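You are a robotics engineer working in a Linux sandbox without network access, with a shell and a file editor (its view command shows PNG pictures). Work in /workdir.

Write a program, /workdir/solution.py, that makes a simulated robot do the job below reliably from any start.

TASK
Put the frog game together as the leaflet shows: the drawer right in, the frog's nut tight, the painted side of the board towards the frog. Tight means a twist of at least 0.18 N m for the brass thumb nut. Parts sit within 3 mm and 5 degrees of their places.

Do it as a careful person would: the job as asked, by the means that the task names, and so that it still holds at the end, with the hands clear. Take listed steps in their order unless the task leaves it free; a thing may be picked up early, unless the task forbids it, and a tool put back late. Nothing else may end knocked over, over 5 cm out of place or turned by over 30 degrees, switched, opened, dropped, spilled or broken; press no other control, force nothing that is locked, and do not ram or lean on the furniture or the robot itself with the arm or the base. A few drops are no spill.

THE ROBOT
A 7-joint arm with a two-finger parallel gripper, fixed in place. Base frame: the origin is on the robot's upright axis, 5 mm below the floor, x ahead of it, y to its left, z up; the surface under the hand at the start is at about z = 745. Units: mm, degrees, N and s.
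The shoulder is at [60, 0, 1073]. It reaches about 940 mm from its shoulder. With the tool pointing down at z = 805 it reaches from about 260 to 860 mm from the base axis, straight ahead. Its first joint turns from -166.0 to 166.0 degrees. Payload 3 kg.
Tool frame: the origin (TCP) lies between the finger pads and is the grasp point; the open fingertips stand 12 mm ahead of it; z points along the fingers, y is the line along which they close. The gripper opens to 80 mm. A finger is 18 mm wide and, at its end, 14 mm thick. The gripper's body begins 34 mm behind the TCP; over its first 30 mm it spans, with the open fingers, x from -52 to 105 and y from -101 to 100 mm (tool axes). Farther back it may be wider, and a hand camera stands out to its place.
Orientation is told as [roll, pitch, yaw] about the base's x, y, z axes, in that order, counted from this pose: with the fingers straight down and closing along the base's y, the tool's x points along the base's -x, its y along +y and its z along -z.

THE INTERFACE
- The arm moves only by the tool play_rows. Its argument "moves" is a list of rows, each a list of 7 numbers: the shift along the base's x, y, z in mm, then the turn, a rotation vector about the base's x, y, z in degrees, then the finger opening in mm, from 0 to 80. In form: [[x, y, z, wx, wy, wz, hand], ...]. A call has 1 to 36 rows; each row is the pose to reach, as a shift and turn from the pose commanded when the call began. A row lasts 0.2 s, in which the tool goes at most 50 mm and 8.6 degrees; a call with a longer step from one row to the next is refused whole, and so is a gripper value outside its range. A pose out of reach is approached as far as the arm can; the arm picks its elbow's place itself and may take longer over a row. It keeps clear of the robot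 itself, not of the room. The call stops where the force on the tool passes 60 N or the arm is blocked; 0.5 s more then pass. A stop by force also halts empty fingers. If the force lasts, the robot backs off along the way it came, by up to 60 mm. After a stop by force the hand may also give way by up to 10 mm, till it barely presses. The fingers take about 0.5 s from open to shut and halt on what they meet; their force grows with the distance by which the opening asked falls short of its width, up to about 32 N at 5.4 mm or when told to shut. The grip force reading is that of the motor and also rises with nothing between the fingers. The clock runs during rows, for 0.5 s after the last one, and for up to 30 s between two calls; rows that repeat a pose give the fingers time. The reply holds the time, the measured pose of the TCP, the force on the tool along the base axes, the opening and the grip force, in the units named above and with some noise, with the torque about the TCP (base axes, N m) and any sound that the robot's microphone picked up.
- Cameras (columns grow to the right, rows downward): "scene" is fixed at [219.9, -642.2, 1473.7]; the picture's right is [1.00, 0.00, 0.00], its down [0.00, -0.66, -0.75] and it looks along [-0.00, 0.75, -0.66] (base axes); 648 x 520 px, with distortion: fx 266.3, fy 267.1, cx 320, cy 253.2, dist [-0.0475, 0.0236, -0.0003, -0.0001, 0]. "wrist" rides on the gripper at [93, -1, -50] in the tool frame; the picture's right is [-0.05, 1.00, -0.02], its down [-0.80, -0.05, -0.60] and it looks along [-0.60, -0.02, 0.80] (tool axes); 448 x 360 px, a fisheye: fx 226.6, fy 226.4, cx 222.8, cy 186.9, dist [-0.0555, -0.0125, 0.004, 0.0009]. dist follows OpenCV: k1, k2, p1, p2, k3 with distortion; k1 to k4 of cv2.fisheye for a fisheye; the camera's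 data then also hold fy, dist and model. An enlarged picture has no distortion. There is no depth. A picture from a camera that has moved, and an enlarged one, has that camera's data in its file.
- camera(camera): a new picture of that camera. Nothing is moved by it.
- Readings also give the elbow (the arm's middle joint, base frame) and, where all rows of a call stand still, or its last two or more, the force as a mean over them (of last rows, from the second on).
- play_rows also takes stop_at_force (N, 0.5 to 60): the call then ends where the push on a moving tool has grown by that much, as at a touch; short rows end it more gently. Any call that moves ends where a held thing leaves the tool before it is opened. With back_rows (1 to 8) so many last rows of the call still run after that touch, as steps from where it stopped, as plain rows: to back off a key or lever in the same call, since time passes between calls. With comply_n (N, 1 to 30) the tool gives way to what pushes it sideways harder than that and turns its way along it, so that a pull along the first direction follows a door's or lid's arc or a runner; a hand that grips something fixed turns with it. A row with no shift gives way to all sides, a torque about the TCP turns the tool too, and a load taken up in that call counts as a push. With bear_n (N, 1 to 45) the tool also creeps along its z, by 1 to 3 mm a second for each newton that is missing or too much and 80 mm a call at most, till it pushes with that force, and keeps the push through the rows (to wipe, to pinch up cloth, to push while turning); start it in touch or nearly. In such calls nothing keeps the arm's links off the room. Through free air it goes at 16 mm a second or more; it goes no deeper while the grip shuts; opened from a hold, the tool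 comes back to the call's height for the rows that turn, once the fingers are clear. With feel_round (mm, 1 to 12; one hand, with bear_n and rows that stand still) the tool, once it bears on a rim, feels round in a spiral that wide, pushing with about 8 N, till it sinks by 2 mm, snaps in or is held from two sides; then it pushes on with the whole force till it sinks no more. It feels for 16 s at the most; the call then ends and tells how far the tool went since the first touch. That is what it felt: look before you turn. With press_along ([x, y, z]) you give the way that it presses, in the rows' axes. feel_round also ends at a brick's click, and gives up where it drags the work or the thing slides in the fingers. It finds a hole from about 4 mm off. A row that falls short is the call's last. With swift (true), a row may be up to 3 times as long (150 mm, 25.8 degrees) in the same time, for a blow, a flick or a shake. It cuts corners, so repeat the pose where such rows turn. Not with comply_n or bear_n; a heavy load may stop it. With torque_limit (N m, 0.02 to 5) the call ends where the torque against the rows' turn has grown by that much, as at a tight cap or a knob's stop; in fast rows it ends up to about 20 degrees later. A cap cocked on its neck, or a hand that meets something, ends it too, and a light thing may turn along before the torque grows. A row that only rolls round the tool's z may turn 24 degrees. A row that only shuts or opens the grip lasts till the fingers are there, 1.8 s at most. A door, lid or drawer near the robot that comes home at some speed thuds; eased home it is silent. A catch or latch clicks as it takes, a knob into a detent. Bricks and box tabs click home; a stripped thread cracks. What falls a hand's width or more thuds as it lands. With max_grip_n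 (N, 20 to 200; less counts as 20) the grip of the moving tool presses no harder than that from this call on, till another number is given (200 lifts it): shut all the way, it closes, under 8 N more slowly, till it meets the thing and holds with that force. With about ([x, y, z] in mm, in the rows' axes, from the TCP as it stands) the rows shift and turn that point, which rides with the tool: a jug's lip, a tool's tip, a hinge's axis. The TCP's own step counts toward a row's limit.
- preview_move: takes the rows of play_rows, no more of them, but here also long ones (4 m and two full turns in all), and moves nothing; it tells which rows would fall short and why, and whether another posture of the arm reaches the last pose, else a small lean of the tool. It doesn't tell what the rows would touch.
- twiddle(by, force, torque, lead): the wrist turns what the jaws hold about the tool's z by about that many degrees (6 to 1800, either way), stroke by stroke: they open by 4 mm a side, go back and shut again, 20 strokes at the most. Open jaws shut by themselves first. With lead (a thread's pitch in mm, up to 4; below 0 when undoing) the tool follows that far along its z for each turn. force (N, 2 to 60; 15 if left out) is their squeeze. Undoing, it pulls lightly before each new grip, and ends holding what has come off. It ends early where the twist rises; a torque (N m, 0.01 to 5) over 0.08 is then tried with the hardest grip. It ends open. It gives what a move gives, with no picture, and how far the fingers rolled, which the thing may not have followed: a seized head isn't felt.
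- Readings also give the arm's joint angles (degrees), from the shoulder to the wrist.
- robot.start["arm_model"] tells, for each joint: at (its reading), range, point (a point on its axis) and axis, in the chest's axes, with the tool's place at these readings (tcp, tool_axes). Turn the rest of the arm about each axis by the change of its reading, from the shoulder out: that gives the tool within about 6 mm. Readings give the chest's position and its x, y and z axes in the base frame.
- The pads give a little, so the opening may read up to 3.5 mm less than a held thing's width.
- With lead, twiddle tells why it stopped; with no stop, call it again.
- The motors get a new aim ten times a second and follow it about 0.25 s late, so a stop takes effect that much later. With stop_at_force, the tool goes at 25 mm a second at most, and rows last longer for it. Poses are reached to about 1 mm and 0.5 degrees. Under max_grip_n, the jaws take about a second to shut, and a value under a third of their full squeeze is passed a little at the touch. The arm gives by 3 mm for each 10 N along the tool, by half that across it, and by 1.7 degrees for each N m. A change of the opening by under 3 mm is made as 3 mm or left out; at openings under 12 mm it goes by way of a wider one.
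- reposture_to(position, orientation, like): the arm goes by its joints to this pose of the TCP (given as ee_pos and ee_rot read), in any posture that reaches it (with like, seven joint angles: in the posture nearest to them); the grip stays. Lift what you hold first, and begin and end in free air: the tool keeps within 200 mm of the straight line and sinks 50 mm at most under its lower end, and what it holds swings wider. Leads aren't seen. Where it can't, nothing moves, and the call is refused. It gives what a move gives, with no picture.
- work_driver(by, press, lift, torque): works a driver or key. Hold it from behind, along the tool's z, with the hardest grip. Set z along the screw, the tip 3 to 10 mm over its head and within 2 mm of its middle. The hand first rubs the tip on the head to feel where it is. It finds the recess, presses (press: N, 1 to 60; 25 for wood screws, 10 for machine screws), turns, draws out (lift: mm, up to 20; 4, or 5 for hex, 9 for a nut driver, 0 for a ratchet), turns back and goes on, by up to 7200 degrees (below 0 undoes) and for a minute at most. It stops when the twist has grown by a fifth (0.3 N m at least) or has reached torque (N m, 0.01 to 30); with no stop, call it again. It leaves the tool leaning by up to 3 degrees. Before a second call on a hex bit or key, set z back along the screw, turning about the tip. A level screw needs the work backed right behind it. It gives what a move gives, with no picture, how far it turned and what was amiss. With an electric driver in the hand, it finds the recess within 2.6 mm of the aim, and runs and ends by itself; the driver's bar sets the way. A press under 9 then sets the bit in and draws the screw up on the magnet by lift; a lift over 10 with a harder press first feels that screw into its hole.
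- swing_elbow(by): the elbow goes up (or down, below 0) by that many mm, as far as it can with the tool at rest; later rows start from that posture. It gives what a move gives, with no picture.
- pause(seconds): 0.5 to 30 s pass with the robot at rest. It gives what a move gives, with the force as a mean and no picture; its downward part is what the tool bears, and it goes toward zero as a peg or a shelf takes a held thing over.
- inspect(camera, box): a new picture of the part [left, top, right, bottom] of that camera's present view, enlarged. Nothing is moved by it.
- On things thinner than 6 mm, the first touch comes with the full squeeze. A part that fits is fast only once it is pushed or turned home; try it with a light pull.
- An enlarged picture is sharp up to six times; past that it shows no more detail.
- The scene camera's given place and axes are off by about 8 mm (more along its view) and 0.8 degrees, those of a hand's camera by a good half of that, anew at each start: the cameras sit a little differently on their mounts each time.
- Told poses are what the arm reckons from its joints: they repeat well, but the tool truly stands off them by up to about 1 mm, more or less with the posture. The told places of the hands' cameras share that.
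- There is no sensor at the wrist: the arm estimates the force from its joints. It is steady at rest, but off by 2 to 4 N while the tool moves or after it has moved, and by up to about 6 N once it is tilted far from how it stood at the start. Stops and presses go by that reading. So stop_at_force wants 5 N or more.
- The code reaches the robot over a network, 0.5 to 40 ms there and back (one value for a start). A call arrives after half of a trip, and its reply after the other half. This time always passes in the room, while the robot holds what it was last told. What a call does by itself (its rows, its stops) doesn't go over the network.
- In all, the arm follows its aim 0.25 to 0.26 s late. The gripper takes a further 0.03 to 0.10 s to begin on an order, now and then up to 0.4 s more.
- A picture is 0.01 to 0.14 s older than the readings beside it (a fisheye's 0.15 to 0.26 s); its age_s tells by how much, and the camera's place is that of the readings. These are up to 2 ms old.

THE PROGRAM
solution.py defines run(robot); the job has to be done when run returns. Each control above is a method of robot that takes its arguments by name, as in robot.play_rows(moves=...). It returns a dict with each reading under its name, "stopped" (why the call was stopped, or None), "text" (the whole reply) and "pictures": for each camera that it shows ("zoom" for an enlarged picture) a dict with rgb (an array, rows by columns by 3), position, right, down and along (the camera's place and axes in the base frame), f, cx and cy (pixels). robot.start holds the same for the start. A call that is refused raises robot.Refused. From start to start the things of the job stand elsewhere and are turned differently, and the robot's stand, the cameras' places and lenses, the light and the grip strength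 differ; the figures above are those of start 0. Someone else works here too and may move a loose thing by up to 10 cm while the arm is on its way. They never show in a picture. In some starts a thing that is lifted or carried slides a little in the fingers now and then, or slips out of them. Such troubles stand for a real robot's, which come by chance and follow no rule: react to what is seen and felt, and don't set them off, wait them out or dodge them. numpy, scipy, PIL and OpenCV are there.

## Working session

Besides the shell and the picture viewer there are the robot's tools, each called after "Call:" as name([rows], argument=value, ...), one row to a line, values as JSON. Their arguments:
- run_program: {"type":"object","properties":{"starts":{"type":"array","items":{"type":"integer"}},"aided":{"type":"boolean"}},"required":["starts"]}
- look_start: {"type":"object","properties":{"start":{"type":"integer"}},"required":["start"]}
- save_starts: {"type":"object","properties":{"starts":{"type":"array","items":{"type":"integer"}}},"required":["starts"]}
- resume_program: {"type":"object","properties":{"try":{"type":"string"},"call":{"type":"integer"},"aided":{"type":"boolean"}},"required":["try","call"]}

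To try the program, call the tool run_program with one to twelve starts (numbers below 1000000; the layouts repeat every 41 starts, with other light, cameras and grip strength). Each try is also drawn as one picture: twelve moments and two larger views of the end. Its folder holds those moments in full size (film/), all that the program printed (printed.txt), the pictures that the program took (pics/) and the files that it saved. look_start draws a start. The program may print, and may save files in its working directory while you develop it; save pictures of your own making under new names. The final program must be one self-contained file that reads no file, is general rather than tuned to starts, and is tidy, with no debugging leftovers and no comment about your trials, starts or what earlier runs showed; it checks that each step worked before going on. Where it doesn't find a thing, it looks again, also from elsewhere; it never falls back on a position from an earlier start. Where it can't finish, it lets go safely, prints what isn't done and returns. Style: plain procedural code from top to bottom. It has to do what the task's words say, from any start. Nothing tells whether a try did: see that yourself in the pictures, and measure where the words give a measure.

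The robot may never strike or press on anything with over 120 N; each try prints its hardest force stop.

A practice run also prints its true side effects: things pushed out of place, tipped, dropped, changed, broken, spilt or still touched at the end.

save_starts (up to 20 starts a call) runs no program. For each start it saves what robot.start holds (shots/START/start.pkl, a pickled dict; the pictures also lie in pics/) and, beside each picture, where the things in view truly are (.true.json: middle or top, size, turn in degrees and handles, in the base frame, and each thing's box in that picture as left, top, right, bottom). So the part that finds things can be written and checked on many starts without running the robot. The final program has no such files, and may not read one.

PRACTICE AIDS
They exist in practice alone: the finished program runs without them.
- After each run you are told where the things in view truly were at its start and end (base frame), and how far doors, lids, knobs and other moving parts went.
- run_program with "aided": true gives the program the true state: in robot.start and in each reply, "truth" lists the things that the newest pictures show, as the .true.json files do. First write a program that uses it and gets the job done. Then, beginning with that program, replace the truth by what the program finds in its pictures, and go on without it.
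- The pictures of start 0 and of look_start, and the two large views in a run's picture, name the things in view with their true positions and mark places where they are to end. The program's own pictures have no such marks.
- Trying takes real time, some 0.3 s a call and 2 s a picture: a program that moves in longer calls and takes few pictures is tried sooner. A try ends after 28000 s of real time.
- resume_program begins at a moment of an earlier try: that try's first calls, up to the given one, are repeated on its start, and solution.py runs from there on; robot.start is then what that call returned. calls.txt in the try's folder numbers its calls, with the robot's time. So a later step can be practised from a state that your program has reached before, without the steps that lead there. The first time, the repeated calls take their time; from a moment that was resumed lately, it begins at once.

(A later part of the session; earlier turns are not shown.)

```bash
cd /workdir && cat src/40_survey.py
```

```text
# ---------------------------------------------------------------- finding the things

COLOURS = {"case": "deck", "board": "blue", "drawer": "wood", "frog": "green", "drilled": "wood",
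           "wheel": "red", "nut": "brass", "hoop": "brass"}
STANDS_AT = {"case": DECK, "board": 6, "wheel": 13, "hoop": 6}  # heights of the things' frames over the table
ON_TABLE = ["board", "drawer", "frog", "drilled", "wheel", "nut"]  # the big things are sought first
FLAT = (10, 10, 0.3, 0.05, 0.05, 10)  # the slack of a thing that stands on something


def rests_of(name):
    return [shift(z=W["table"] + STANDS_AT.get(name.split()[-1], 0) * W["k"])]


def spot(pics, name):
    """Seek a thing all over the table. Returns its pose, or None."""
    pics, rests, cell = [without_others(pic, name) for pic in pics], rests_of(name), 4
    points = points_of(name, rests[0])
    grid = level_grid([*SHOULDER[:2], points[:, 2].mean()], 250, cell)
    like, clear = np.moveaxis([seen_at(pic, COLOURS[name.split()[-1]], grid) for pic in pics], 1, 0)
    votes = (like * clear).sum(0) / (clear.sum(0) + 1)
    blur = np.ptp(points[:, 0]) / 6 / cell
    votes = cv2.GaussianBlur(votes, (0, 0), blur) * (np.abs(np.linalg.norm(grid - grid[250, 250], axis=2) - 620) < 380)
    peaks = (votes == ndimage.maximum_filter(votes, int(5 * blur) + 3)) & (votes > 0.3 * votes.max())
    score, pose = -1 if name == "case" else 0.08, None
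    for peak in grid[peaks][np.argsort(-votes[peaks])[:4]]:
        near = sorted(pics, key=lambda pic: np.linalg.norm(pic["eye"][:3, 3] - peak)
                      / (seen_at(pic, "any", level_grid(peak, 3, blur * cell))[1].mean() + 0.01))[:3]
        found = search(near, name, rests, peak, 15 + 2 * blur * cell)
        if found[0] > score:
            (score, pose), best = found, near
    W["score"] = score  # DEV
    return None if pose is None else fit(best, name, pose, FLAT, (8, 4, 2))[0]


def brighter(pics, light, dark, most):
    """How much brighter the first points look than the second."""
    total = 0
    for pic in pics:
        (a, clear_a), (b, clear_b) = seen_at(pic, "light", light), seen_at(pic, "light", dark)
        total = total + np.clip(a - b, -most, most) * clear_a * clear_b
    return total


def find_leaflet(pics):
    """The middle of the leaflet's foot, from the edges of the bright sheet. The pose holds its size too."""
    pics = [without_others(dict(pic, eye=nudged(pic["told"], W["mount"])), "leaflet") for pic in pics]
    case = W["at"]["case"][:3, 3]
    frames = [upright(*case[:2], W["table"], bearing(case) - 90 + a) for a in np.arange(-45, 45.1, 1.5)]
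    grid = corners(np.arange(-480, 481, 15), np.arange(40, 520, 4), [0]).reshape(65, -1, 3)
    scores = []
    for frame in frames:
        edge = brighter(pics, place(frame, grid + 5 * Y), place(frame, grid - 5 * Y), 0.25)
        printed = sum(np.prod(seen_at(pic, "gaudy", place(frame, grid + 70 * Y)), 0) for pic in pics)
        scores.append(cv2.blur(edge, (1, 27)) * ramp(cv2.blur(printed, (20, 27)), 0, 0.3))
    i, column, row = np.unravel_index(np.argmax(scores), np.shape(scores))
    frame, xs = frames[i] @ shift(*grid[column, row]), np.arange(130, 320, 2)
    sheet, sides = frame @ turn(x=55), corners(xs, np.arange(10, 240, 10), [0]).reshape(len(xs), -1, 3)
    left, right = (xs[np.argmax(ndimage.gaussian_filter1d(brighter(
        pics, place(sheet, (sides - 6 * X) * [s, 1, 1]), place(sheet, (sides + 6 * X) * [s, 1, 1]), 0.25).sum(1), 2))]
        for s in SIDES)
    return frame @ shift((right - left) / 2) @ np.diag([(left + right) / 400 / W["k"]] * 3 + [1])


def find_table_top(pics):
    """A frame on the table's near edge, and in it the bounds of the part that surely is table."""
    pics, leaflet = [without_others(pic, "table") for pic in pics], W["at"]["leaflet"]
    things = np.vstack([points_of(name, pose) for name, pose in W["at"].items() if name != "leaflet"])
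    frames = [upright(*W["at"]["case"][:2, 3], W["table"], yaw_of(leaflet) + a) for a in np.arange(-25, 25.1, 0.5)]
    frames = [frame @ shift(y=place(inverse(frame), things)[:, 1].min()) for frame in frames]
    grid = corners(np.arange(-450, 451, 10), np.arange(-200, 20, 2), [0]).reshape(91, -1, 3)
    scores = [sum(np.abs(cv2.blur(brighter([pic], place(frame, grid + 3 * Y), place(frame, grid - 3 * Y), 0.08), (1, 7)))
                  for pic in pics).sum(0) for frame in frames]
    i, row = np.unravel_index(np.argmax(scores), np.shape(scores))
    W["edge scores"] = np.array(scores)  # DEV
    frame = frames[i] @ shift(y=grid[0, row, 1])
    things = place(inverse(frame), [*things, leaflet[:3, 3]])[:, :2]
    return frame, np.array([things[:, 0].min() - 10, 0]), things.max(0) + 10


def find_seam(pic, side):
    """The edges where a finger's white meets its black pad, in the hand's frame."""
    points = np.vstack([corners([-9.2], [49.2 * side], np.linspace(-7, 5, 12)),
                        corners(np.linspace(-7.7, 7.7, 12), [49.2 * side], [5.9])])
    shifts = corners([0], np.arange(-14, 14, 0.4), np.arange(-14, 14, 0.4))
    light, dark = (place(pic["hand"], points + shifts[:, None] + y * side * Y) for y in (0.8, -0.8))
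    best = shifts[np.argmax(brighter([pic], light, dark, 1).sum(1))]
    outline = points, np.tile(-side * Y, (24, 1)), np.full(24, "light", object), np.full(24, "any", object)
    return find_edges(pic, outline, pic["hand"] @ shift(*best), 1)


def calibrate(seams, pics, reaches):
    """Fit the camera's mount, the case's pose and the game's size to the fingers' seams and views of the case."""
    def eye(values, i):
        return nudged(pics[i]["told"], values[:6] + values[11 + 6 * i:17 + 6 * i])

    def misses(values):
        pose, scale = start @ upright(*values[6:10]), (1 + values[10] / 250) / W["k"]
        return np.concatenate([edge_misses(p, e, p["hand"], nudged(p["told"], values[:6])) / 3 for p, e in seams]
                              + [edge_misses(pics[i], e, pose, eye(values, i), scale) for i, e in enumerate(edges)])

    start = upright(*W["at"]["case"][:3, 3], yaw_of(W["at"]["case"]))
    values = np.r_[W["mount"], np.zeros(4), 250 * (W["k"] - 1), np.zeros(6 * len(pics))]
    slack = [4] * 3 + [0.4] * 3 + [20] * 5 + ([0.3] * 3 + [0.04] * 3) * len(pics)
    for reach in reaches:
        views, case = [dict(pic, eye=eye(values, i)) for i, pic in enumerate(pics)], W["at"]["case"]
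        edges = [find_edges(pic, outline_of(pic, "case", case), case, reach) for pic in views]
        values = solve(misses, values, slack, max(0.5, reach / 3))
        W["mount"], W["at"]["case"], W["k"] = values[:6], start @ upright(*values[6:10]), 1 + values[10] / 250
    W["table"] = W["at"]["case"][2, 3] - DECK * W["k"]
    return np.sum(np.abs(misses(values)) < 1.2) / (sum(e[3] for e in edges) + 48)


def paint_in_front(pics, board):
    """Above zero if the pictures show that the board's front (-y) is the painted side, below if it isn't."""
    vote = 0
    for pic, side in product(pics, SIDES):
        face = place(board, corners(np.linspace(-45, 45, 15), [4 * side], np.linspace(60, 105, 10)) * W["k"])
        facing = side * unit(pic["eye"][:3, 3] - face.mean(0)) @ board[:3, 1]
        blue, clear = seen_at(pic, "blue", face)
        vote += side * max(0, facing - 0.15) * np.mean((blue - 0.7) * clear)
    return vote


def find_parts(pics, names):
    """Find things on the table in wide pictures. Returns those that don't show."""
    at, k = W["at"], W["k"]
    for name in names:
        pose = spot(pics, name)
        if pose is None:
            continue
        at[name] = pose
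        W.setdefault("scores", {})[name] = round(W["score"], 2)  # DEV
        if name == "board":
            W["scores"]["paint"] = round(paint_in_front(pics, pose), 2)  # DEV
            at["board"] = pose @ turn(z=0 if paint_in_front(pics, pose) > 0 else 180)
            at["groove"] = fit(pics, "groove", pose @ shift(z=-6 * k), (8, 8, 0.1, 0.05, 0.05, 0.5), (12, 6, 3))[0]
        if name == "drilled":
            stands = [fit(pics, "hoop", pose @ shift(45 * k * side, 0, 6 * k), FLAT, (3, 2)) for side in SIDES]
            hoops = [hoop for hoop in ("first hoop", "second hoop") if hoop not in (*W["fitted"], *W["held"])]
            W["scores"]["hoops"] = [round(s[1], 2) for s in stands]  # DEV
            for hoop, (stand, _) in zip(hoops, sorted(stands, key=lambda found: -found[1])):
                at[hoop] = stand
    return [name for name in names if name not in at]


def look_from(target, distance, yaws, slant):
    """Take the camera to the handiest of these views of a target, or as near to it as there is room."""
    poses = [shift(*(-back * turn(z=bearing(target))[:3, 0])) @ aloft(viewpoint(target, distance, yaw, slant))
             for back in range(0, 200, 30) for yaw in yaws]
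    return travel(min(poses, key=lambda pose: max(3, trouble(pose, 80))))


def overview():
    """Enlarged pictures of the whole table, from its near and from its far side."""
    pics, W["opening"] = [], 0 if W["held"] else 80
    for twist, side in ((0, -1), (0, 0), (0, 1), (180, 1), (180, 0), (180, -1)):
        away = W["middle"] + 32 * side
        look_from(polar(away, 630, W["table"]), 500, [away + twist], 14)
        pics.append(enlarged(place(W["hand"] @ eye_in_hand(), ring(100 * Z, 68))))
        dump(pics[-1], "ov")  # DEV
    return pics


def find_case(seams):
    """Look round for the case. Returns wide pictures of it and its neighbours, or None."""
    first = bearing(W["hand"][:3, 3])
    for away in first + np.array([0, 40, -40, 80, -80]):
        look_from(polar(np.clip(away, -130, 130), 620, W["table"]), 500, [away], 14)
        case = spot([wide()], "case")
        if case is None:
            continue
        pics, table, W["at"]["case"] = [], W["table"], case
        for away in bearing(case[:3, 3]) + np.array([-24, 0, 24]):
            look_from(polar(away, 640, table), 500, [away], 14)
            pics.append(wide())
            dump(pics[-1], "sv")  # DEV
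        W["at"]["case"] = search(pics, "case", rests_of("case"), case[:3, 3], 50)[1]
        if calibrate(seams, pics, (16, 12, 8, 4, 2)) > 0.6:
            return pics
        W.update(at={}, k=1.0, table=table)
    return None


def survey():
    """Calibrate the hand's camera on the case, and find the leaflet and the parts."""
    move(shift(z=max(0, 1130 - W["hand"][2, 3])) @ W["hand"])
    wide()
    enlarged(place(W["hand"] @ eye_in_hand(), ring(100 * Z, 68)))  # mostly grey, which gives the colour cast
    seams = []
    for side in SIDES:
        pic = enlarged(place(W["hand"], corners([-9], (28 * side, 70 * side), (-14, 22))))
        pic["clear"][:] = 1
        seams.append((pic, find_seam(pic, side)))
        dump(pic, "seam")  # DEV
    pics = find_case(seams)
    if pics is None:
        return False
    case, close = W["at"]["case"], []
    W["middle"] = bearing(case[:3, 3])
    W["at"]["leaflet"] = find_leaflet(pics)
    for twist, slant, distance in ((0, 15, 340), (85, 35, 250), (0, 45, 230), (-75, 35, 250)):
        look_from(case[:3, 3], distance, [W["middle"] + twist], slant)
        close.append(enlarged(place(case, corners((-130, 130), (-85, 85), [0]) * W["k"])))
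        dump(close[-1], "cal")  # DEV
    if calibrate(seams, close, (8, 4, 2, 1.2, 1)) < 0.55:
        return False
    views = overview()
    W["at"]["leaflet"] = find_leaflet(pics + views)
    find_parts(views, ON_TABLE)
    W["top"] = find_table_top(views)
    return True


def overhang(points):
    """How far points lie outside the known part of the table."""
    frame, low, high = W["top"]
    points = place(inverse(frame), points)[..., :2]
    return np.maximum(low - points, points - high).max(-1)


def around(name, pose, margin):
    return (points_of(name, pose)[:, None] + margin * corners(SIDES, SIDES, (-0.5, 0.5))).reshape(-1, 3)


def note(name, pose):
    """Keep a thing's new pose. What is in the case goes with it."""
    if name == "case":
        for part in W["fitted"]:
            W["at"][part] = pose @ inverse(W["at"]["case"]) @ W["at"][part]
    W["at"][name] = pose


def look(name):
    """Measure a thing anew from where the hand is. False if it isn't where it was."""
    pic = enlarged(around(name, W["at"][name], 15))
    pose, quality = max((fit([pic], name, W["at"][name], FLAT, reaches)
                         for reaches in ((3, 1.5, 1), (14, 8, 4, 2, 1.2, 1))), key=lambda found: found[1])
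    dump(pic, "look_" + name, (name, pose), old=W["at"][name], quality=quality)  # DEV
    if quality > 0.4:
        note(name, pose)
    return quality > 0.4


def find_again():
    """Look over the table for whatever isn't fitted or held, since something has been moved."""
    pics, case = overview(), W["at"]["case"]
    kept = {name: W["at"][name] for name in ("case", "leaflet", *W["fitted"])}
    W["at"] = {"leaflet": kept["leaflet"]}
    case = search(pics, "case", rests_of("case"), case[:3, 3], 130)[1]
    W["at"] = kept
    note("case", fit(pics, "case", case, FLAT, (8, 4, 2))[0])
    find_parts(pics, [name for name in ON_TABLE if name not in (*W["fitted"], *W["held"])])
```

```bash
cd /workdir && cat src/50_handling.py src/60_room.py
```

```text
# ---------------------------------------------------------------- picking up and putting down

# In the case's frame: where each part belongs, and how far it may be turned there.
SEATS = {"drawer": (0, -13.5, -60, [0]), "frog": (0, 20, 0, [0]), "nut": (62, 20, 4, range(0, 360, 15)),
         "wheel": (0, -45, 28, [0, 180]), "first hoop": (-80, -45, -12, [0, 180]),
         "second hoop": (80, -45, -12, [0, 180]), "board": (0, 67.5, 0, [0])}


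def seats_of(name):
    *point, yaws = SEATS[name]
    return [upright(*np.array(point) * W["k"], yaw) for yaw in yaws]


def drawer_in_by(depth):
    """The held drawer's pose in the case's frame, with its back that deep in the opening."""
    return shift(0, depth - 161.5 * W["k"], -57.5 * W["k"])


def grips_of(name):
    """The ways to hold a part. Each has the hand's pose in the part's frame as it takes hold and once the
    pads have squared the part, the width gripped and a price."""
    def family(point, yaws, leans, width, price=0.0, roll=0.0, back=0.0):
        return [{"take": upright(*point, yaw) @ turn(x=roll) @ turn(y=lean) @ shift(z=back),
                 "hold": upright(*point, yaw) @ turn(y=lean) @ shift(z=back),
                 "width": width * k, "price": price + (lean / 12) ** 2 + abs(roll)}
                for yaw in yaws for lean in sorted({*leans, *-np.array(leans)})]

    k, kind = W["k"], name.split()[-1]
    if kind == "drawer":
        return [g for s in SIDES for g in family((37.5 * k * s, -15, 41 * k - 14), (-90, 90), (0, 10, 20), 6)]
    if kind == "frog":
        return [g for up in (3, 6) for g in family((0, -13 * k, 38 * k + up), (-90, 90), (0, 12, 24), 39, up - 3)]
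    if kind == "nut":
        return family((0, 0, 14 * k + 4), range(0, 360, 15), [0], 24)
    if kind == "wheel":  # by the axle's ends, or by two paddles
        return (family((0, 0, 0), (-90, 90), (0, 12, 24), 62, back=6)
                + family((0, 0, 11 * k), (0, 180), (0, 12, 24, 36), 26, 30, back=5))
    if kind == "hoop":  # across the legs, or by the crown
        return (family((0, 0, 64.8 * k - 28), (-90, 90), (0, 10, 20, 30), 54)
                + family((0, 0, 61 * k), (0, 180), (0, 12, 24), 6, 15, back=3))
    return [g for x, roll, yaw in product((-75, -60, -45, 45, 60, 75), (-10, -5, 0, 5, 10), (0, 180))
            for g in family((x * k, 0, 120 * k - 12), [yaw], (0, 12, 24, 36), 8,
                            (x / 45) ** 2 + 8 * ((x > 0) == (yaw == 0)), roll)]


def grips_with_seats(name):
    """The part's grips, each with its best seat and the trouble of bringing the part there."""
    known, grips = {}, grips_of(name)
    seats = [drawer_in_by(81.5 * W["k"] - 16)] if name == "drawer" else seats_of(name)
    also = {"drawer": [shift(y=-85)], "nut": [turn(z=-90)]}.get(name, [])
    for grip, seat in product(grips, seats):
        poses = [W["at"]["case"] @ seat @ change @ grip["hold"] for change in (np.eye(4), *also)]
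        key = tuple(poses[0].round(2).flat)
        if key not in known:
            known[key] = sum(trouble(pose, grip["width"] + 8) for pose in poses)
        if known[key] <= grip.get("seat trouble", np.inf):
            grip["seat"], grip["seat trouble"] = seat, known[key]
    return grips


def easiest(grips, pose, more=lambda grip: grip["seat trouble"]):
    """The least troublesome grip on a part at a pose, and its trouble."""
    least, best = np.inf, None
    for grip in sorted(grips, key=lambda grip: grip["price"] + more(grip)):
        if grip["price"] + more(grip) < least:
            total = grip["price"] + more(grip) + trouble(pose @ grip["take"], min(80, grip["width"] + 16))
            if total < least:
                least, best = total, grip
    return best, least


def holding(grip):
    return abs(W["gap"] - grip["width"]) < 3.5


def pick_up(name, grip):
    """Take a part, looking at it on the way down, and lift it. False if it has moved or isn't in the fingers."""
    def over(height):
        return shift(z=height) @ W["at"][name] @ grip["take"]

    W["opening"], planned = 80, W["at"][name]
    if travel(aloft(over(55))) or not look(name):
        return False
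    if off_by(W["hand"], over(55))[0] > 15 and (feel(over(55)) or not look(name)):
        return False
    if off_by(planned, W["at"][name])[0] > 3 and trouble(over(0), min(80, grip["width"] + 16)) == np.inf:
        return False
    W["opening"] = grip["width"] + 16
    move(over(55), over(55))
    if feel(over(0)):
        return False
    settle(over(0))
    fingers(0)
    miss = inverse(W["hand"]) @ over(0)
    log("grip", name, W["gap"], grip["width"], six(miss))  # DEV
    if holding(grip):
        del W["at"][name]
        W["held"][name] = shift(miss[0, 3], 0, miss[2, 3]) @ turn(y=rotvec(miss)[1]) @ inverse(grip["hold"])
        move(shift(z=30) @ W["hand"], step=5)
    return holding(grip)


def let_go():
    """Open the fingers a little and draw them up out of the way."""
    fingers(W["gap"] + 9)
    for name in list(W["held"]):
        W["at"][name] = W["hand"] @ W["held"].pop(name)
    move(shift(z=25) @ W["hand"], step=8)
    travel(aloft(W["hand"]))


def measure_load(name, grip):
    """See how the part sits in the fingers by now. False if it has gone."""
    if not holding(grip):
        return False
    pose = W["hand"] @ W["held"][name]
    pic = enlarged(around(name, pose, 10))
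    slack = {"nut": (2, 0.3, 1, 0.05, 0.3, 0.05), "frog": (2, 0.5, 1.5, 1, 3, 2)}.get(name, (2, 0.3, 1.5, 0.2, 3, 1))
    pose, quality = max((fit([pic], name, W["hand"] @ W["held"][name], slack, reaches, W["hand"])
                         for reaches in ((3, 1.5, 1), (12, 8, 4, 2, 1.2, 1))), key=lambda found: found[1])
    dump(pic, "held_" + name, (name, pose), old=W["hand"] @ W["held"][name], quality=quality, pivot=W["hand"])  # DEV
    if quality > 0.35:
        W["held"][name] = inverse(W["hand"]) @ pose
    return True


def free_spot(name, grip, keep_out=()):
    """A pose on the table where the part can be put with this grip, and taken up well again."""
    at = W["at"]
    was, later, rest = at.pop(name, None), grips_with_seats(name), rests_of(name)[0]
    near = (W["hand"] if was is None else was)[:3, 3]
    (frame, low, high), options = W["top"], []
    spots = place(frame, corners(np.arange(low[0], high[0], 30), np.arange(low[1], high[1], 30), [0]))
    others = np.vstack([*(place(pose, body(other)[1][::5] * W["k"]) for other, pose in at.items()), *keep_out])
    room = KDTree(others[:, :2]).query(spots[:, :2])[0]
    size = np.linalg.norm(points_of(name, rest)[:, :2], axis=1).max()
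    for i in np.argsort(np.linalg.norm(spots - near, axis=1) - 8 * np.minimum(room, size + 70)):
        for yaw in range(0, 360, 30):
            pose = upright(*spots[i, :2], 0, yaw) @ rest
            if room[i] > size + 5 and overhang(points_of(name, pose)).max() < -20 and strain(pose @ grip["hold"]) < 0.7:
                at[name] = pose
                total = trouble(pose @ grip["hold"], grip["width"] + 9) + easiest(later, pose)[1]
                options += [(total + len(options) / 5, pose)] * bool(total < np.inf)
        if len(options) > 15:
            break
    at.pop(name, None)
    at.update({} if was is None else {name: was})
    return min(options, key=lambda option: option[0], default=(0, None))[1]


def put_down(name, pose):
    """Set the held part on the table at a pose."""
    hand = pose @ inverse(W["held"][name])
    if not travel(aloft(hand)) and not feel(shift(z=12) @ hand):
        feel(shift(z=-1.5) @ hand, force=6, step=2)
    let_go()


def set_aside(name, keep_out=()):
    """Move a part to where it is out of the way and easy to take."""
    grip, _ = easiest(grips_of(name), W["at"][name], lambda grip: 0)
    pose = grip and free_spot(name, grip, keep_out)
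    log("aside", name, None if pose is None else six(pose))  # DEV
    if pose is None or not pick_up(name, grip) or not measure_load(name, grip):
        return False
    put_down(name, pose)
    return True


# ---------------------------------------------------------------- making room for the drawer

def zones():
    """Rectangles in the case's frame that have to be free of things higher than a height: the case itself,
    the drawer's way in, the hand that brings it, and the hand over the seats."""
    k = W["k"]
    return [(125 * k, -80 * k, 80 * k, -9), (113 * k + 6, -243 * k - 22, 0, -9),
            (37.5 * k + 101, -161.5 * k - 150, -80 * k, 60), (80 * k + 104, -110, 20 * k + 105, 115 * k)]


def plan_room():
    """The cheapest way to slide the case to where the work can be done: its poses along the way (just the
    present one if it may stay) and the small parts that have to be moved first."""
    def gaps(names, zone):
        half, front, back, height = zone
        points = np.vstack([place(at[name], body(name)[1] * k) for name in names] + [[[9e3, 0, 9e3]]])
        points = points[points[:, 2] > W["table"] + height]
        points = points[np.unique((points[:, :2] / 8).round(), axis=0, return_index=True)[1]]
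        result = []
        for frame in frames:
            (px, py, _), (sx, sy, _) = (np.float32(np.moveaxis(v @ frame[:3, :3], -1, 0)) for v in (points, spots))
            result.append(np.maximum(np.abs(px - sx[..., None]) - np.float32(half),
                                     np.abs(py - sy[..., None] - np.float32(front + back) / 2)
                                     - np.float32(back - front) / 2).min(-1))
        return np.array(result)

    def everywhere(point):
        return np.array([spots + place(frame, point) for frame in frames])

    def pinch(gap, wanted, price):
        return price * ramp(gap, wanted, 0) ** 2 + 40 * np.maximum(0, -gap)

    at, k, case = W["at"], W["k"], W["at"]["case"]
    frames = [turn(z=yaw_of(case) + a) for a in range(-200, 201, 5)]
    spots, here = level_grid(case[:3, 3], 18, 10), (40, 18, 18)
    small = [name for name in ("wheel", "frog", "nut") if name in at]
    fixed = [name for name in at if name not in (*small, "case", "drawer")]
    outline, way_in, *hand_zones = zones()

    passing = gaps([*fixed, "drawer"], outline)
    inland = -np.max([overhang(everywhere(corner)) for corner in corners((-125, 125), (-80, 80), [0]) * k], 0)
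    toll = pinch(passing, 22, 8) + pinch(inland, 15, 3)
    stay = pinch(passing, 60, 12) + pinch(inland - 5, 20, 15) + pinch(gaps(fixed, way_in), 20, 20)
    stay += sum(pinch(gaps(fixed, zone), 20, 12) for zone in hand_zones)
    swept, barring = ({name: gaps([name], zone) for name in small} for zone in (outline, way_in))
    for name in small:
        toll += 3 * (swept[name] < 14)
        stay += 22 * ramp(np.minimum(barring[name], swept[name] - 10), 15, 3) + 8 * ramp(swept[name], 60, 10)
    way_out, board = (everywhere(point)[..., :2] - SHOULDER[:2] for point in ((0, -210 * k, 0), (0, 67.5 * k, 0)))
    stay += pinch(235 - np.abs(np.linalg.norm(way_out, axis=-1) - 545), 50, 15)
    stay += pinch(790 - np.linalg.norm(board, axis=-1), 50, 15)
    twist = np.reshape([yaw_of(frame) for frame in frames], (-1, 1, 1)) - heading(np.moveaxis(board, -1, 0))
    if "board" in at:  # it can't be put down for a new grip, so one grip has to do at both ends
        grips = grips_of("board")
        starts = [min(300, easiest([g for g in grips if side * g["hold"][1, 1] > 0], at["board"], lambda g: 0)[1])
                  for side in (1, -1)]
        stay += np.min([start - min(starts) + pinch(150 - np.abs(wrap(twist + yaw - 45)), 20, 15)
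                        for start, yaw in zip(starts, (0, 180))], 0)

    steps = corners(*[(-1, 0, 1)] * 3).astype(int)
    lengths = np.linalg.norm(steps, axis=1)
    cost = np.full(toll.shape, 1e6)
    cost[here] = 0
    for _ in range(70):
        cost = np.minimum(cost, ndimage.grey_erosion(cost, structure=-lengths.reshape(3, 3, 3)) + toll)
    total = 0.5 * cost + stay + 25 * (cost > 0)
    nodes = [np.unravel_index(np.argmin(total), total.shape)]
    log("room", total.min(), stay[nodes[0]], stay[here])  # DEV
    while nodes[0] != here:
        before = np.clip(nodes[0] + steps, 0, np.array(cost.shape) - 1)
        nodes.insert(0, tuple(before[np.argmin(cost[tuple(before.T)] + lengths + 1e6 * (lengths == 0))]))
    path = [shift(*spots[row, column]) @ frames[i] for i, row, column in nodes]
    return path, [name for name in small
                  if barring[name][nodes[-1]] < 3 or any(swept[name][node] < 14 for node in nodes[1:])]


def slide_case(path):
    """Slide the case along the path, as far as one grip goes, with the fingers in two holes of its deck."""
    def reach(grip):
        troubles = [trouble(pose @ grip, 65 * k) for pose in path] + [np.inf]
        return np.argmax(np.isinf(troubles))

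    k = W["k"]
    case = W["at"].pop("case")
    grip = max((shift(-80 * k, -12.5 * k, 1) @ turn(y=13) @ turn(z=yaw) for yaw in (0, 180)), key=reach)
    path = path[:reach(grip)]
    W["at"]["case"], W["opening"] = case, 80
    log("slide", len(path), yaw_of(grip))  # DEV
    if len(path) < 2 or travel(aloft(case @ grip)) or not look("case") or off_by(case, W["at"]["case"])[0] > 6:
        return False
    fingers(65 * k - 14.5)
    if feel(shift(z=25) @ W["at"]["case"] @ grip, W["at"]["case"] @ grip):
        return False
    fingers(0)
    log("in holes", W["gap"] / k)  # DEV
    if abs(W["gap"] - 39 * k) > 6:
        return False
    stopped = move(*(pose @ grip for pose in path[1:]), step=8, step_turn=3)
    log("slid", stopped, W["gap"] / k, W["force"], W["torque"])  # DEV
    note("case", upright(*(W["hand"] @ inverse(grip))[:2, 3], case[2, 3], yaw_of(W["hand"] @ inverse(grip))))
    let_go()
    fingers(80)
    return look("case")


def make_room():
    """Clear the drawer's way into the case."""
    for _ in range(8):
        path, in_the_way = plan_room()
        if in_the_way:
            outline, way_in = (corners(np.linspace(-half, half, 15), np.linspace(front, back, 15), [0])
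                               for half, front, back, _ in zones()[:2])
            done = set_aside(in_the_way[0], [place(path[-1], way_in), *(place(pose, outline) for pose in path)])
        elif len(path) > 1:
            done = slide_case(path)
        else:
            return True
        if not done:
            break
    return False
```

```bash
cd /workdir && cat src/70_job.py dev/dbg.py dev/build.sh dev/off.py dev/show.py
```

```text
# ---------------------------------------------------------------- the steps of the leaflet

# How high over its seat a part first meets the case, and how low it comes once it has found its way in.
ENTRIES = {"frog": (16, 4), "nut": (12, 8.5), "wheel": (18, 3.5), "hoop": (12, 5), "board": (50, 6)}
PROBES = [(0, 0), (0, 0), (1.2, 0), (-1.2, 0), (0, 1), (0, -1), (2.5, 0), (-2.5, 0)]  # offsets tried in turn


def off_seat(name, pose):
    """How far a pose lies from the part's seat, in mm and degrees."""
    return min((off_by(pose, W["at"]["case"] @ seat) for seat in seats_of(name)), key=lambda off: off[1])


def hand_for(name, pose_in_case):
    return W["at"]["case"] @ pose_in_case @ inverse(W["held"][name])


def bring_over(name, grip, pose_in_case):
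    """Carry the held part to high over a pose in the case, and measure both."""
    for _ in range(3):
        if travel(aloft(hand_for(name, pose_in_case))) or not measure_load(name, grip):
            return False
        if look("case"):
            return not travel(aloft(hand_for(name, pose_in_case)))
        find_again()
    return False


def lower_in(name, grip):
    """Lower the held part into its seat. True if it is felt to stop down there."""
    mouth, low = np.array(ENTRIES[name.split()[-1]]) * W["k"]
    above = shift(z=mouth + 5) @ grip["seat"]
    if not bring_over(name, grip, above):
        return False
    for probe in PROBES:
        if W["hand"][2, 3] < hand_for(name, above)[2, 3]:
            move(shift(z=hand_for(name, above)[2, 3] + 3 - W["hand"][2, 3]) @ W["hand"], step=5)
        elif feel(shift(z=3) @ hand_for(name, above)):
            move(shift(z=12) @ W["hand"], step=5)
        if not measure_load(name, grip):
            return False
        if not look("case"):
            if not bring_over(name, grip, above):
                return False
            continue
        offset = shift(*place(turn(z=yaw_of(W["hand"])), [*probe, 0]))
        settle(offset @ hand_for(name, above))
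        touched = feel(shift(z=-8) @ offset @ hand_for(name, grip["seat"]), force=8, step=2.5)
        height = (W["hand"] - hand_for(name, grip["seat"]))[2, 3]
        log("lowered", name, probe, six(inverse(W["at"]["case"] @ grip["seat"]) @ W["hand"] @ W["held"][name]))  # DEV
        if touched and holding(grip) and height < low:
            return True
    return False


def screw_down(grip):
    """Turn the nut down its stud in quarter turns, which keep the hand off the frog, till it is tight."""
    seated = W["at"]["case"] @ grip["seat"] @ grip["hold"]
    start = upright(*W["hand"][:3, 3], yaw_of(seated))
    W["held"].clear()
    W["at"]["nut"] = W["at"]["case"] @ grip["seat"]
    for stroke in range(36):
        start[2, 3] = max(start[2, 3] - 0.25, seated[2, 3])
        if stroke:
            W["opening"] = grip["width"] + 12
            move(start, step_turn=8)
        torque = 0.28 if stroke < 30 else 0.21  # smooth pads slip before the higher one
        reply = call("twiddle", by=90, force=20, torque=torque, lead=1.0)
        if "torque" in (reply["stopped"] or "") and stroke > 12:
            log("tight", stroke)  # DEV
            return True
    return False


def start_drawer(grip):
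    """Put the held drawer's back into the opening. True if it went in."""
    before = drawer_in_by(-10)
    if not bring_over("drawer", grip, before) or feel(hand_for("drawer", before)):
        return False
    for side, up in PROBES:
        if not measure_load("drawer", grip) or not look("case"):
            return False
        offset = shift(side, 0, 1.5 * up)
        settle(hand_for("drawer", offset @ before))
        feel(hand_for("drawer", offset @ grip["seat"]), force=7, step=4)
        log("drawer", side, up, six(inverse(W["at"]["case"] @ grip["seat"]) @ W["hand"] @ W["held"]["drawer"]))  # DEV
        if off_by(W["hand"], hand_for("drawer", grip["seat"]))[0] < 25:
            return True
        move(hand_for("drawer", before), step=8)
    return False


def push_drawer():
    """Push the drawer home by its knob, with the fingers shut."""
    def pusher(y, stance):
        return W["at"]["case"] @ shift(0, y, 2 - 38 * W["k"]) @ stance

    out, home = place(inverse(W["at"]["case"]), W["at"]["drawer"][:3, 3])[1] - 81.5 * W["k"] - 22, -95 * W["k"] - 10
    stances = [turn(x=lean) @ turn(z=yaw) for lean in (20, 14, 26) for yaw in (90, -90)]
    stance = min(stances, key=lambda s: max(4, trouble(pusher(out, s), 0) + strain(pusher(home, s))
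                                            + 12 / max(0.01, gap_between(0, pusher(home, s), "case", W["at"]["case"]))))
    W["opening"] = 0
    if travel(aloft(pusher(out, stance))) or not look("case") or feel(pusher(out, stance)):
        return
    feel(pusher(home + 5, stance), force=25, step=4)
    log("pushed", six(inverse(W["at"]["case"]) @ W["hand"]), home, W["force"])  # DEV
    W["at"]["drawer"] = W["at"]["case"] @ seats_of("drawer")[0]
    move(pusher(home - 15, stance), step=8)


def sits_right(name):
    """Look whether a part is in its seat."""
    at = W["at"]
    was, W["opening"] = inverse(at["case"]) @ at[name], 80
    shown = "knob" if name == "drawer" else name
    target = points_of(shown, at[name]).mean(0)
    slant, distance = {"drawer": (8, 230), "board": (40, 330)}.get(name, (25, 230))
    look_from(target, distance, yaw_of(at["case"]) + np.array([90, 60, 120, 30, 150]), slant)
    if not look("case"):
        return False
    at[shown] = at["case"] @ was
    seen = look(shown)
    at[name] = at.pop(shown)
    distance, angle = off_seat(name, at[name])
    log("sits", name, seen, distance, angle)  # DEV
    return seen and distance < 2.5 and (angle < 4 or name == "nut")


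def put_in(name):
    """One go at fitting a part. False if something went amiss on the way."""
    if name not in W["at"] or (name == "drawer" and not make_room()):
        return False
    for _ in range(2):
        pose = W["at"][name]
        grip, cost = easiest(grips_with_seats(name), pose)
        log("plan", name, cost, grip and (six(grip["take"]), yaw_of(grip["seat"])))  # DEV
        if cost < 60 or name.split()[-1] in ("hoop", "board"):
            break
        if not set_aside(name):
            return False
    if grip is None or not pick_up(name, grip):
        return False
    pose = shift(z=-30) @ W["hand"] @ W["held"][name]
    if not (start_drawer(grip) if name == "drawer" else lower_in(name, grip)):
        if holding(grip):
            put_down(name, pose)
        return False
    tight = name != "nut" or screw_down(grip)
    let_go()
    if name == "drawer":
        push_drawer()
    return sits_right(name) and tight


def run(robot):
    W.update(robot=robot, opening=80, k=1.0, table=745.0, mount=np.zeros(6), at={}, held={}, fitted=[])
    call("pause", seconds=0.5)
    if not survey():
        print("Nothing is done: the case wasn't found.")
        return
    log(W["mount"], W["k"], W["table"], *W["scores"].values())  # DEV
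    work()


def work():
    for name in SEATS:
        for _ in range(4 * (name not in W["fitted"])):
            dump(W["wide"], "step_" + name)  # DEV
            if put_in(name):
                W["fitted"].append(name)
                break
            log("AMISS", name)  # DEV
            W["held"].clear()
            let_go()
            find_again()
        if name not in W["fitted"]:
            print("Not done:", *(part + "," for part in SEATS if part not in W["fitted"]))
            return
import pickle
np.set_printoptions(precision=2,suppress=True,linewidth=200)
def six(p): return np.r_[p[:3,3],rotvec(p)]
def log(*a):
    t=' '.join(f'{x:.2f}' if isinstance(x,(float,np.floating)) else str(x) for x in a)
    if 'robot' in W: open('log.txt','a').write(f"[{W.get('n',0)}] {t}\n")
    else: print(t)
def scene(P,rad,name):
    if 'sc' not in W: W['sc']=W['robot'].start['pictures'].get('scene') or call('camera',camera='scene')['pictures']['scene']
    pic=W['sc']; d=np.asarray(P,float)-pic['position']; x,y,z=d@pic['right'],d@pic['down'],d@pic['along']
    u,v=x/z,y/z; k=pic['dist']; r2=u*u+v*v; g=1+k[0]*r2+k[1]*r2**2; u,v=pic['cx']+pic['f']*u*g,pic['cy']+pic['f']*v*g; h=pic['f']*rad/z
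    try: cv2.imwrite(name+'.png',call('inspect',camera='scene',box=[float(x) for x in (u-h*1.25,v-h,u+h*1.25,v+h)])['pictures']['zoom']['rgb'][:,:,::-1])
    except W['robot'].Refused as e: print(e)
def state(): 
    import copy
    d={k:copy.deepcopy(v) for k,v in W.items() if k not in ('robot','wide','sc')}
    if 'wide' in W: d['wide']={k:v for k,v in W['wide'].items() if k not in('like','image','clear')}; d['wide']['rgb']=np.zeros((360,448,0))
    return d
def dump(pic,name,*things,old=None,quality=None,pivot=None):
    if 'robot' not in W: return
    name=f"{W['n']:03d}_{name}".replace(' ','_')
    if old is not None:
        f=old if pivot is None else pivot; log(name,six(inverse(f)@things[0][1]@inverse(old)@f),quality)
    d={k:v for k,v in pic.items() if k not in('like','image','clear')}; d['gap']=W['gap']; d['things']=things; d['old']=old; d['W']=state()
    pickle.dump(d,open(name+'.pkl','wb'))
_call=call
def call(control,**a):
    r=_call(control,**a); W['n']=W.get('n',0)+1
    if r.get('truth'): W['truth']=r['truth']
    extra=[l for l in r['text'].split('\n') if l.startswith(('sound','heard','note'))]
    if r['stopped'] or extra: log(control,str(r['stopped'])[:110],extra,W['hand'][:3,3],W['force'],'gap',W['gap'],'j',W['joints'][2],W['joints'][6])
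    return r
#!/bin/bash
# build.sh [final | resume RUN/NNN_step.pkl]
cd /workdir
if [ "$1" = final ]; then cat src/*.py | grep -v '# DEV$' > solution.py
else cat src/*.py dev/dbg.py > solution.py
 if [ "$1" = resume ]; then python3 - "$2" >> solution.py <<'P'
import pickle,sys,base64,zlib
d=pickle.load(open(sys.argv[1],'rb'))['W']; d.pop('edge scores',0); d.pop('truth',0)
print(f"""
def run(robot):
    import base64,zlib
    W.update(pickle.loads(zlib.decompress(base64.b64decode({base64.b64encode(zlib.compress(pickle.dumps(d)))!r})))); W['robot']=robot; call('pause',seconds=.5); work()
""")
P
 fi
fi
import sys,glob,pickle,time; sys.path.insert(0,'/workdir/dev')
import cam
for f in sorted(glob.glob('/workdir/src/*.py')): exec(compile(open(f).read(),f,'exec'))
exec(open('/workdir/dev/dbg.py').read())
np.set_printoptions(precision=2,suppress=True,linewidth=170)
def load(f):
    p=cam.L(f)
    if 'tcp' in p: h=np.eye(4); h[:3,:3]=p['R']@np.diag([-1,1,-1]); h[:3,3]=p['tcp']; p['hand']=h
    W['hand']=p['hand']; W['gap']=p['gap']
    if 'W' in p: W.update(p['W']); W['hand']=p['hand']
    return developed(p)
def reset(): W.clear(); W.update(mount=np.zeros(6),k=1.,at={},held={},fitted=[])
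NM={'frog game case':('case',(0,0,9.5)),'scoring drawer':('drawer',(0,0,-22.25)),'green frog':('frog',(-17,5.6,-29.3)),'paddle wheel':('wheel',(0,0,0)),'painted back board':('board',(0,0,-60)),'brass thumb nut':('nut',(0,0,-7)),'brass hoop':('hoop',(0,0,-32.4))}
def truth(s):
    T=cam.truth(s%41); k=T[0]['size'][0]/250; o={}; hs=[]
    for t in T:
        if t['name'] in NM:
            n,d=NM[t['name']]; o[n]=upright(*t['centre'],t['yaw'])@shift(*np.array(d)*k)
            if n=='hoop': hs.append(o[n])
    if len(hs)==2: o['rack']=upright(*(hs[0][:2,3]+hs[1][:2,3])/2,T[0]['foot_top_z'][0],yaw_of(hs[0]))
    return o,k,T[0]['foot_top_z'][0]
def draw(pic,name,pose,im=None,reach=1):
    im=pic['rgb'].copy() if im is None else im
    o=outline_of(pic,name,pose); e=find_edges(pic,o,pose,reach)
    for pts,c in ((project(pic,place(pose,o[0])),(255,0,0)),(project(pic,place(pose,e[0])),(0,255,255))):
        for q in pts:
            if np.abs(q).max()<5000: cv2.circle(im,tuple((q*8).round().astype(int).tolist()),7,c,-1,cv2.LINE_AA,3)
    return im
# show.py out cols size pkls...  : draws dumps with their fitted outlines
exec(open('/workdir/dev/off.py').read())
ims=[]
for f in sys.argv[4:]:
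    if f.endswith('png'): im=cv2.imread(f)[:,:,::-1].copy()
    else:
        reset(); p=load(f); im=p['rgb'].copy()
        for n,pose in p.get('things',()): draw(p,n,pose,im)
    s=int(sys.argv[3])/im.shape[1]; im=cv2.resize(im,None,fx=s,fy=s,interpolation=cv2.INTER_AREA if s<1 else cv2.INTER_CUBIC)
    cv2.putText(im,f.split('start')[-1][:-4],(3,12),0,0.4,(255,0,255),1); ims.append(im)
cam.W(sys.argv[1],cam.tile(ims,int(sys.argv[2])))
```

View /workdir/start0/pics/000_scene.png

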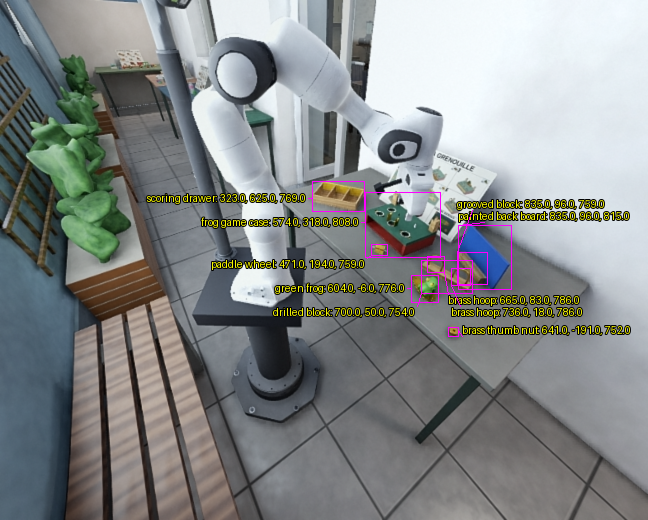

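```bash
cd /workdir && for s in 13 0; do echo == $s; cat runs/019_start$s/log.txt | sed 's/stopped in row/row/; s/the force on the tool changed by as much as was asked.*\[\] /TOUCH /; s/  */ /g' | head -40; ls runs/019_start$s | head -60 | tr '\n' ' '; done; nproc; free -g
```

```text
== 13
[52] [ 1.76 2.46 8.93 0.06 0.13 -0.42] 1.06 747.98 0.27 0.19 0.76 0.69 0.83 [np.float64(0.66), np.float64(0.62)] 0.67 0.87
[52] room 33.60 0.45 8296.13
[52] slide 15 0.00
[55] 055_look_case [-0.22 -0.17 -0.28 0. 0. -0.03] 0.94
[58] in holes 40.81
[59] slid None 40.81 [0.9 0.8 3.1] [-0.1 -0.54 0.69]
[65] 065_look_case [-1.3 -0.05 -0.08 0.01 -0.01 0.14] 0.93
[65] room 3.40 3.40 3.40
[65] plan drawer 2.31 (array([ 39.69, -15. , 29.4 , 0. , 0. , 90. ]), np.float64(0.0))
[68] 068_look_drawer [-0.29 0.18 -0.59 -0.03 -0.01 0.04] 0.93
[71] 071_look_drawer [-0.11 0.15 -0.01 -0. -0. -0. ] 0.85
[76] grip drawer 6.40 6.35 [ 0.18 0.19 0.04 -0. -0.16 0.01]
[80] 080_held_drawer [ 0.99 0.05 -0.57 -0.22 0.3 -0.63] 0.74
[82] 082_look_case [-2.97 1.41 0.01 0. 0. 1.42] 0.02
[103] 103_held_drawer [-0.68 0.02 -0.89 0.21 1.35 0.57] 0.52
[105] 105_look_case [ 7.49 2.89 -0.02 0. -0. 4.19] 0.06
[128] 128_held_drawer [-0.27 0.05 1.11 -0.12 -0.63 -0.16] 0.75
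[130] 130_look_case [ 1.11 -6.15 -0.01 -0. -0. 11.34] 0.01
[151] play_rows row 8: TOUCH [190.6 663.7 777.2] [-2.8 -1.9 -3.3] gap 6.40 j 18.60 44.90
[154] AMISS drawer
[175] room 74090.72 74090.72 74090.72
[175] plan drawer inf None
[175] aside drawer None
[175] AMISS drawer
[196] room 71476.57 71476.57 71476.57
[196] plan drawer inf None
[196] aside drawer None
[196] AMISS drawer
[217] room 88244.97 88244.97 88244.97
[217] plan drawer inf None
[217] aside drawer None
[217] AMISS drawer
008_seam.pkl 010_seam.pkl 016_sv.pkl 019_sv.pkl 022_sv.pkl 025_cal.pkl 028_cal.pkl 031_cal.pkl 034_cal.pkl 037_ov.pkl 040_ov.pkl 043_ov.pkl 046_ov.pkl 049_ov.pkl 052_ov.pkl 052_step_drawer.pkl 055_look_case.pkl 065_look_case.pkl 068_look_drawer.pkl 071_look_drawer.pkl 080_held_drawer.pkl 082_look_case.pkl 085_ov.pkl 088_ov.pkl 091_ov.pkl 094_ov.pkl 097_ov.pkl 100_ov.pkl 103_held_drawer.pkl 105_look_case.pkl 109_ov.pkl 112_ov.pkl 115_ov.pkl 118_ov.pkl 121_ov.pkl 124_ov.pkl 128_held_drawer.pkl 130_look_case.pkl 133_ov.pkl 136_ov.pkl 139_ov.pkl 142_ov.pkl 145_ov.pkl 148_ov.pkl 160_ov.pkl 163_ov.pkl 166_ov.pkl 169_ov.pkl 172_ov.pkl 175_ov.pkl 175_step_drawer.pkl 181_ov.pkl 184_ov.pkl 187_ov.pkl 190_ov.pkl 193_ov.pkl 196_ov.pkl 196_step_drawer.pkl 202_ov.pkl 205_ov.pkl == 0
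[52] [-2.5 -0.56 -0.49 -0.26 0.08 0.31] 1.07 744.79 0.56 0.24 0.78 0.76 0.82 [np.float64(0.85), np.float64(0.84)] 0.78 0.62
[52] room 25.61 25.61 25.61
[52] aside wheel [262.2 432.77 758.68 0. 0. 0. ]
[56] 056_look_wheel [-0.32 0.47 -0.13 -0. -0. -0.15] 1.00
[59] 059_look_wheel [ 0.21 -0.3 -0.19 0. -0. -0.01] 1.00
[64] grip wheel 65.20 66.20 [ 0.31 -0.31 -0.08 0.27 0.1 0.06]
[67] 067_held_wheel [ 0.26 0.06 0.09 0.06 0.03 -0.36] 1.00
[70] play_rows row 7: TOUCH [261.6 430.8 766.7] [1.2 0.4 1.1] gap 65.20 j 49.10 96.00
[73] room 0.68 0.68 0.68
[73] plan drawer 2.72 (array([ 40.04, -15. , 29.78, 0. , 0. , 90. ]), np.float64(0.0))
[77] 077_look_drawer [ 0.46 0.19 -0.65 -0.03 -0. 0. ] 0.95
[80] 080_look_drawer [-0.06 0.55 0.01 -0. 0. 0. ] 0.89
[87] grip drawer 6.40 6.41 [-0.46 -0.15 -0.56 0.01 0.13 0.42]
[92] 092_held_drawer [ 1.13 -0.07 -0.54 -0.27 0.19 -0.52] 0.76
[94] 094_look_case [-0.14 -8.5 -0. -0. -0. 4.67] 0.02
[115] 115_held_drawer [-1.18 0.08 0.86 0.22 0.24 0.69] 0.69
[117] 117_look_case [-1.15 -4.48 0.01 -0. 0. -1.5 ] 0.02
[140] 140_held_drawer [-0.11 0.1 -0.2 0.03 0.13 -0.02] 0.80
[142] 142_look_case [ 2.06 -4.55 -0.03 -0. -0. 2.68] 0.03
[166] AMISS drawer
[188] room 66649.99 66649.99 66649.99
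[188] plan drawer inf None
[188] aside drawer None
[188] AMISS drawer
[209] room 76834.20 76834.20 76834.20
[209] plan drawer inf None
[209] aside drawer None
[209] AMISS drawer
[230] room 71831.69 71831.69 71831.69
[230] plan drawer inf None
[230] aside drawer None
[230] AMISS drawer
008_seam.pkl 010_seam.pkl 016_sv.pkl 019_sv.pkl 022_sv.pkl 025_cal.pkl 028_cal.pkl 031_cal.pkl 034_cal.pkl 037_ov.pkl 040_ov.pkl 043_ov.pkl 046_ov.pkl 049_ov.pkl 052_ov.pkl 052_step_drawer.pkl 056_look_wheel.pkl 059_look_wheel.pkl 067_held_wheel.pkl 077_look_drawer.pkl 080_look_drawer.pkl 092_held_drawer.pkl 094_look_case.pkl 097_ov.pkl 100_ov.pkl 103_ov.pkl 106_ov.pkl 109_ov.pkl 112_ov.pkl 115_held_drawer.pkl 117_look_case.pkl 121_ov.pkl 124_ov.pkl 127_ov.pkl 130_ov.pkl 133_ov.pkl 136_ov.pkl 140_held_drawer.pkl 142_look_case.pkl 145_ov.pkl 148_ov.pkl 151_ov.pkl 154_ov.pkl 157_ov.pkl 160_ov.pkl 173_ov.pkl 176_ov.pkl 179_ov.pkl 182_ov.pkl 185_ov.pkl 188_ov.pkl 188_step_drawer.pkl 194_ov.pkl 197_ov.pkl 200_ov.pkl 203_ov.pkl 206_ov.pkl 209_ov.pkl 209_step_drawer.pkl 215_ov.pkl 2
               total        used        free      shared  buff/cache   available
Mem:               3           0           3           0           0           3
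Swap:              0           0           0
```

```bash
cd /workdir && python3 dev/show.py /tmp/a.png 3 450 runs/019_start13/068_look_drawer.pkl runs/019_start13/080_held_drawer.pkl runs/019_start13/082_look_case.pkl runs/019_start0/092_held_drawer.pkl runs/019_start0/094_look_case.pkl runs/019_start0/067_held_wheel.pkl; ls runs/019_start13/film | head -20; nproc; du -sh runs
```

```text
00_0s.png
01_20s.png
02_47s.png
03_70s.png
04_110s.png
05_137s.png
06_166s.png
07_221s.png
08_282s.png
09_345s.png
10_453s.png
11_516s.png
2
497M	runs
```

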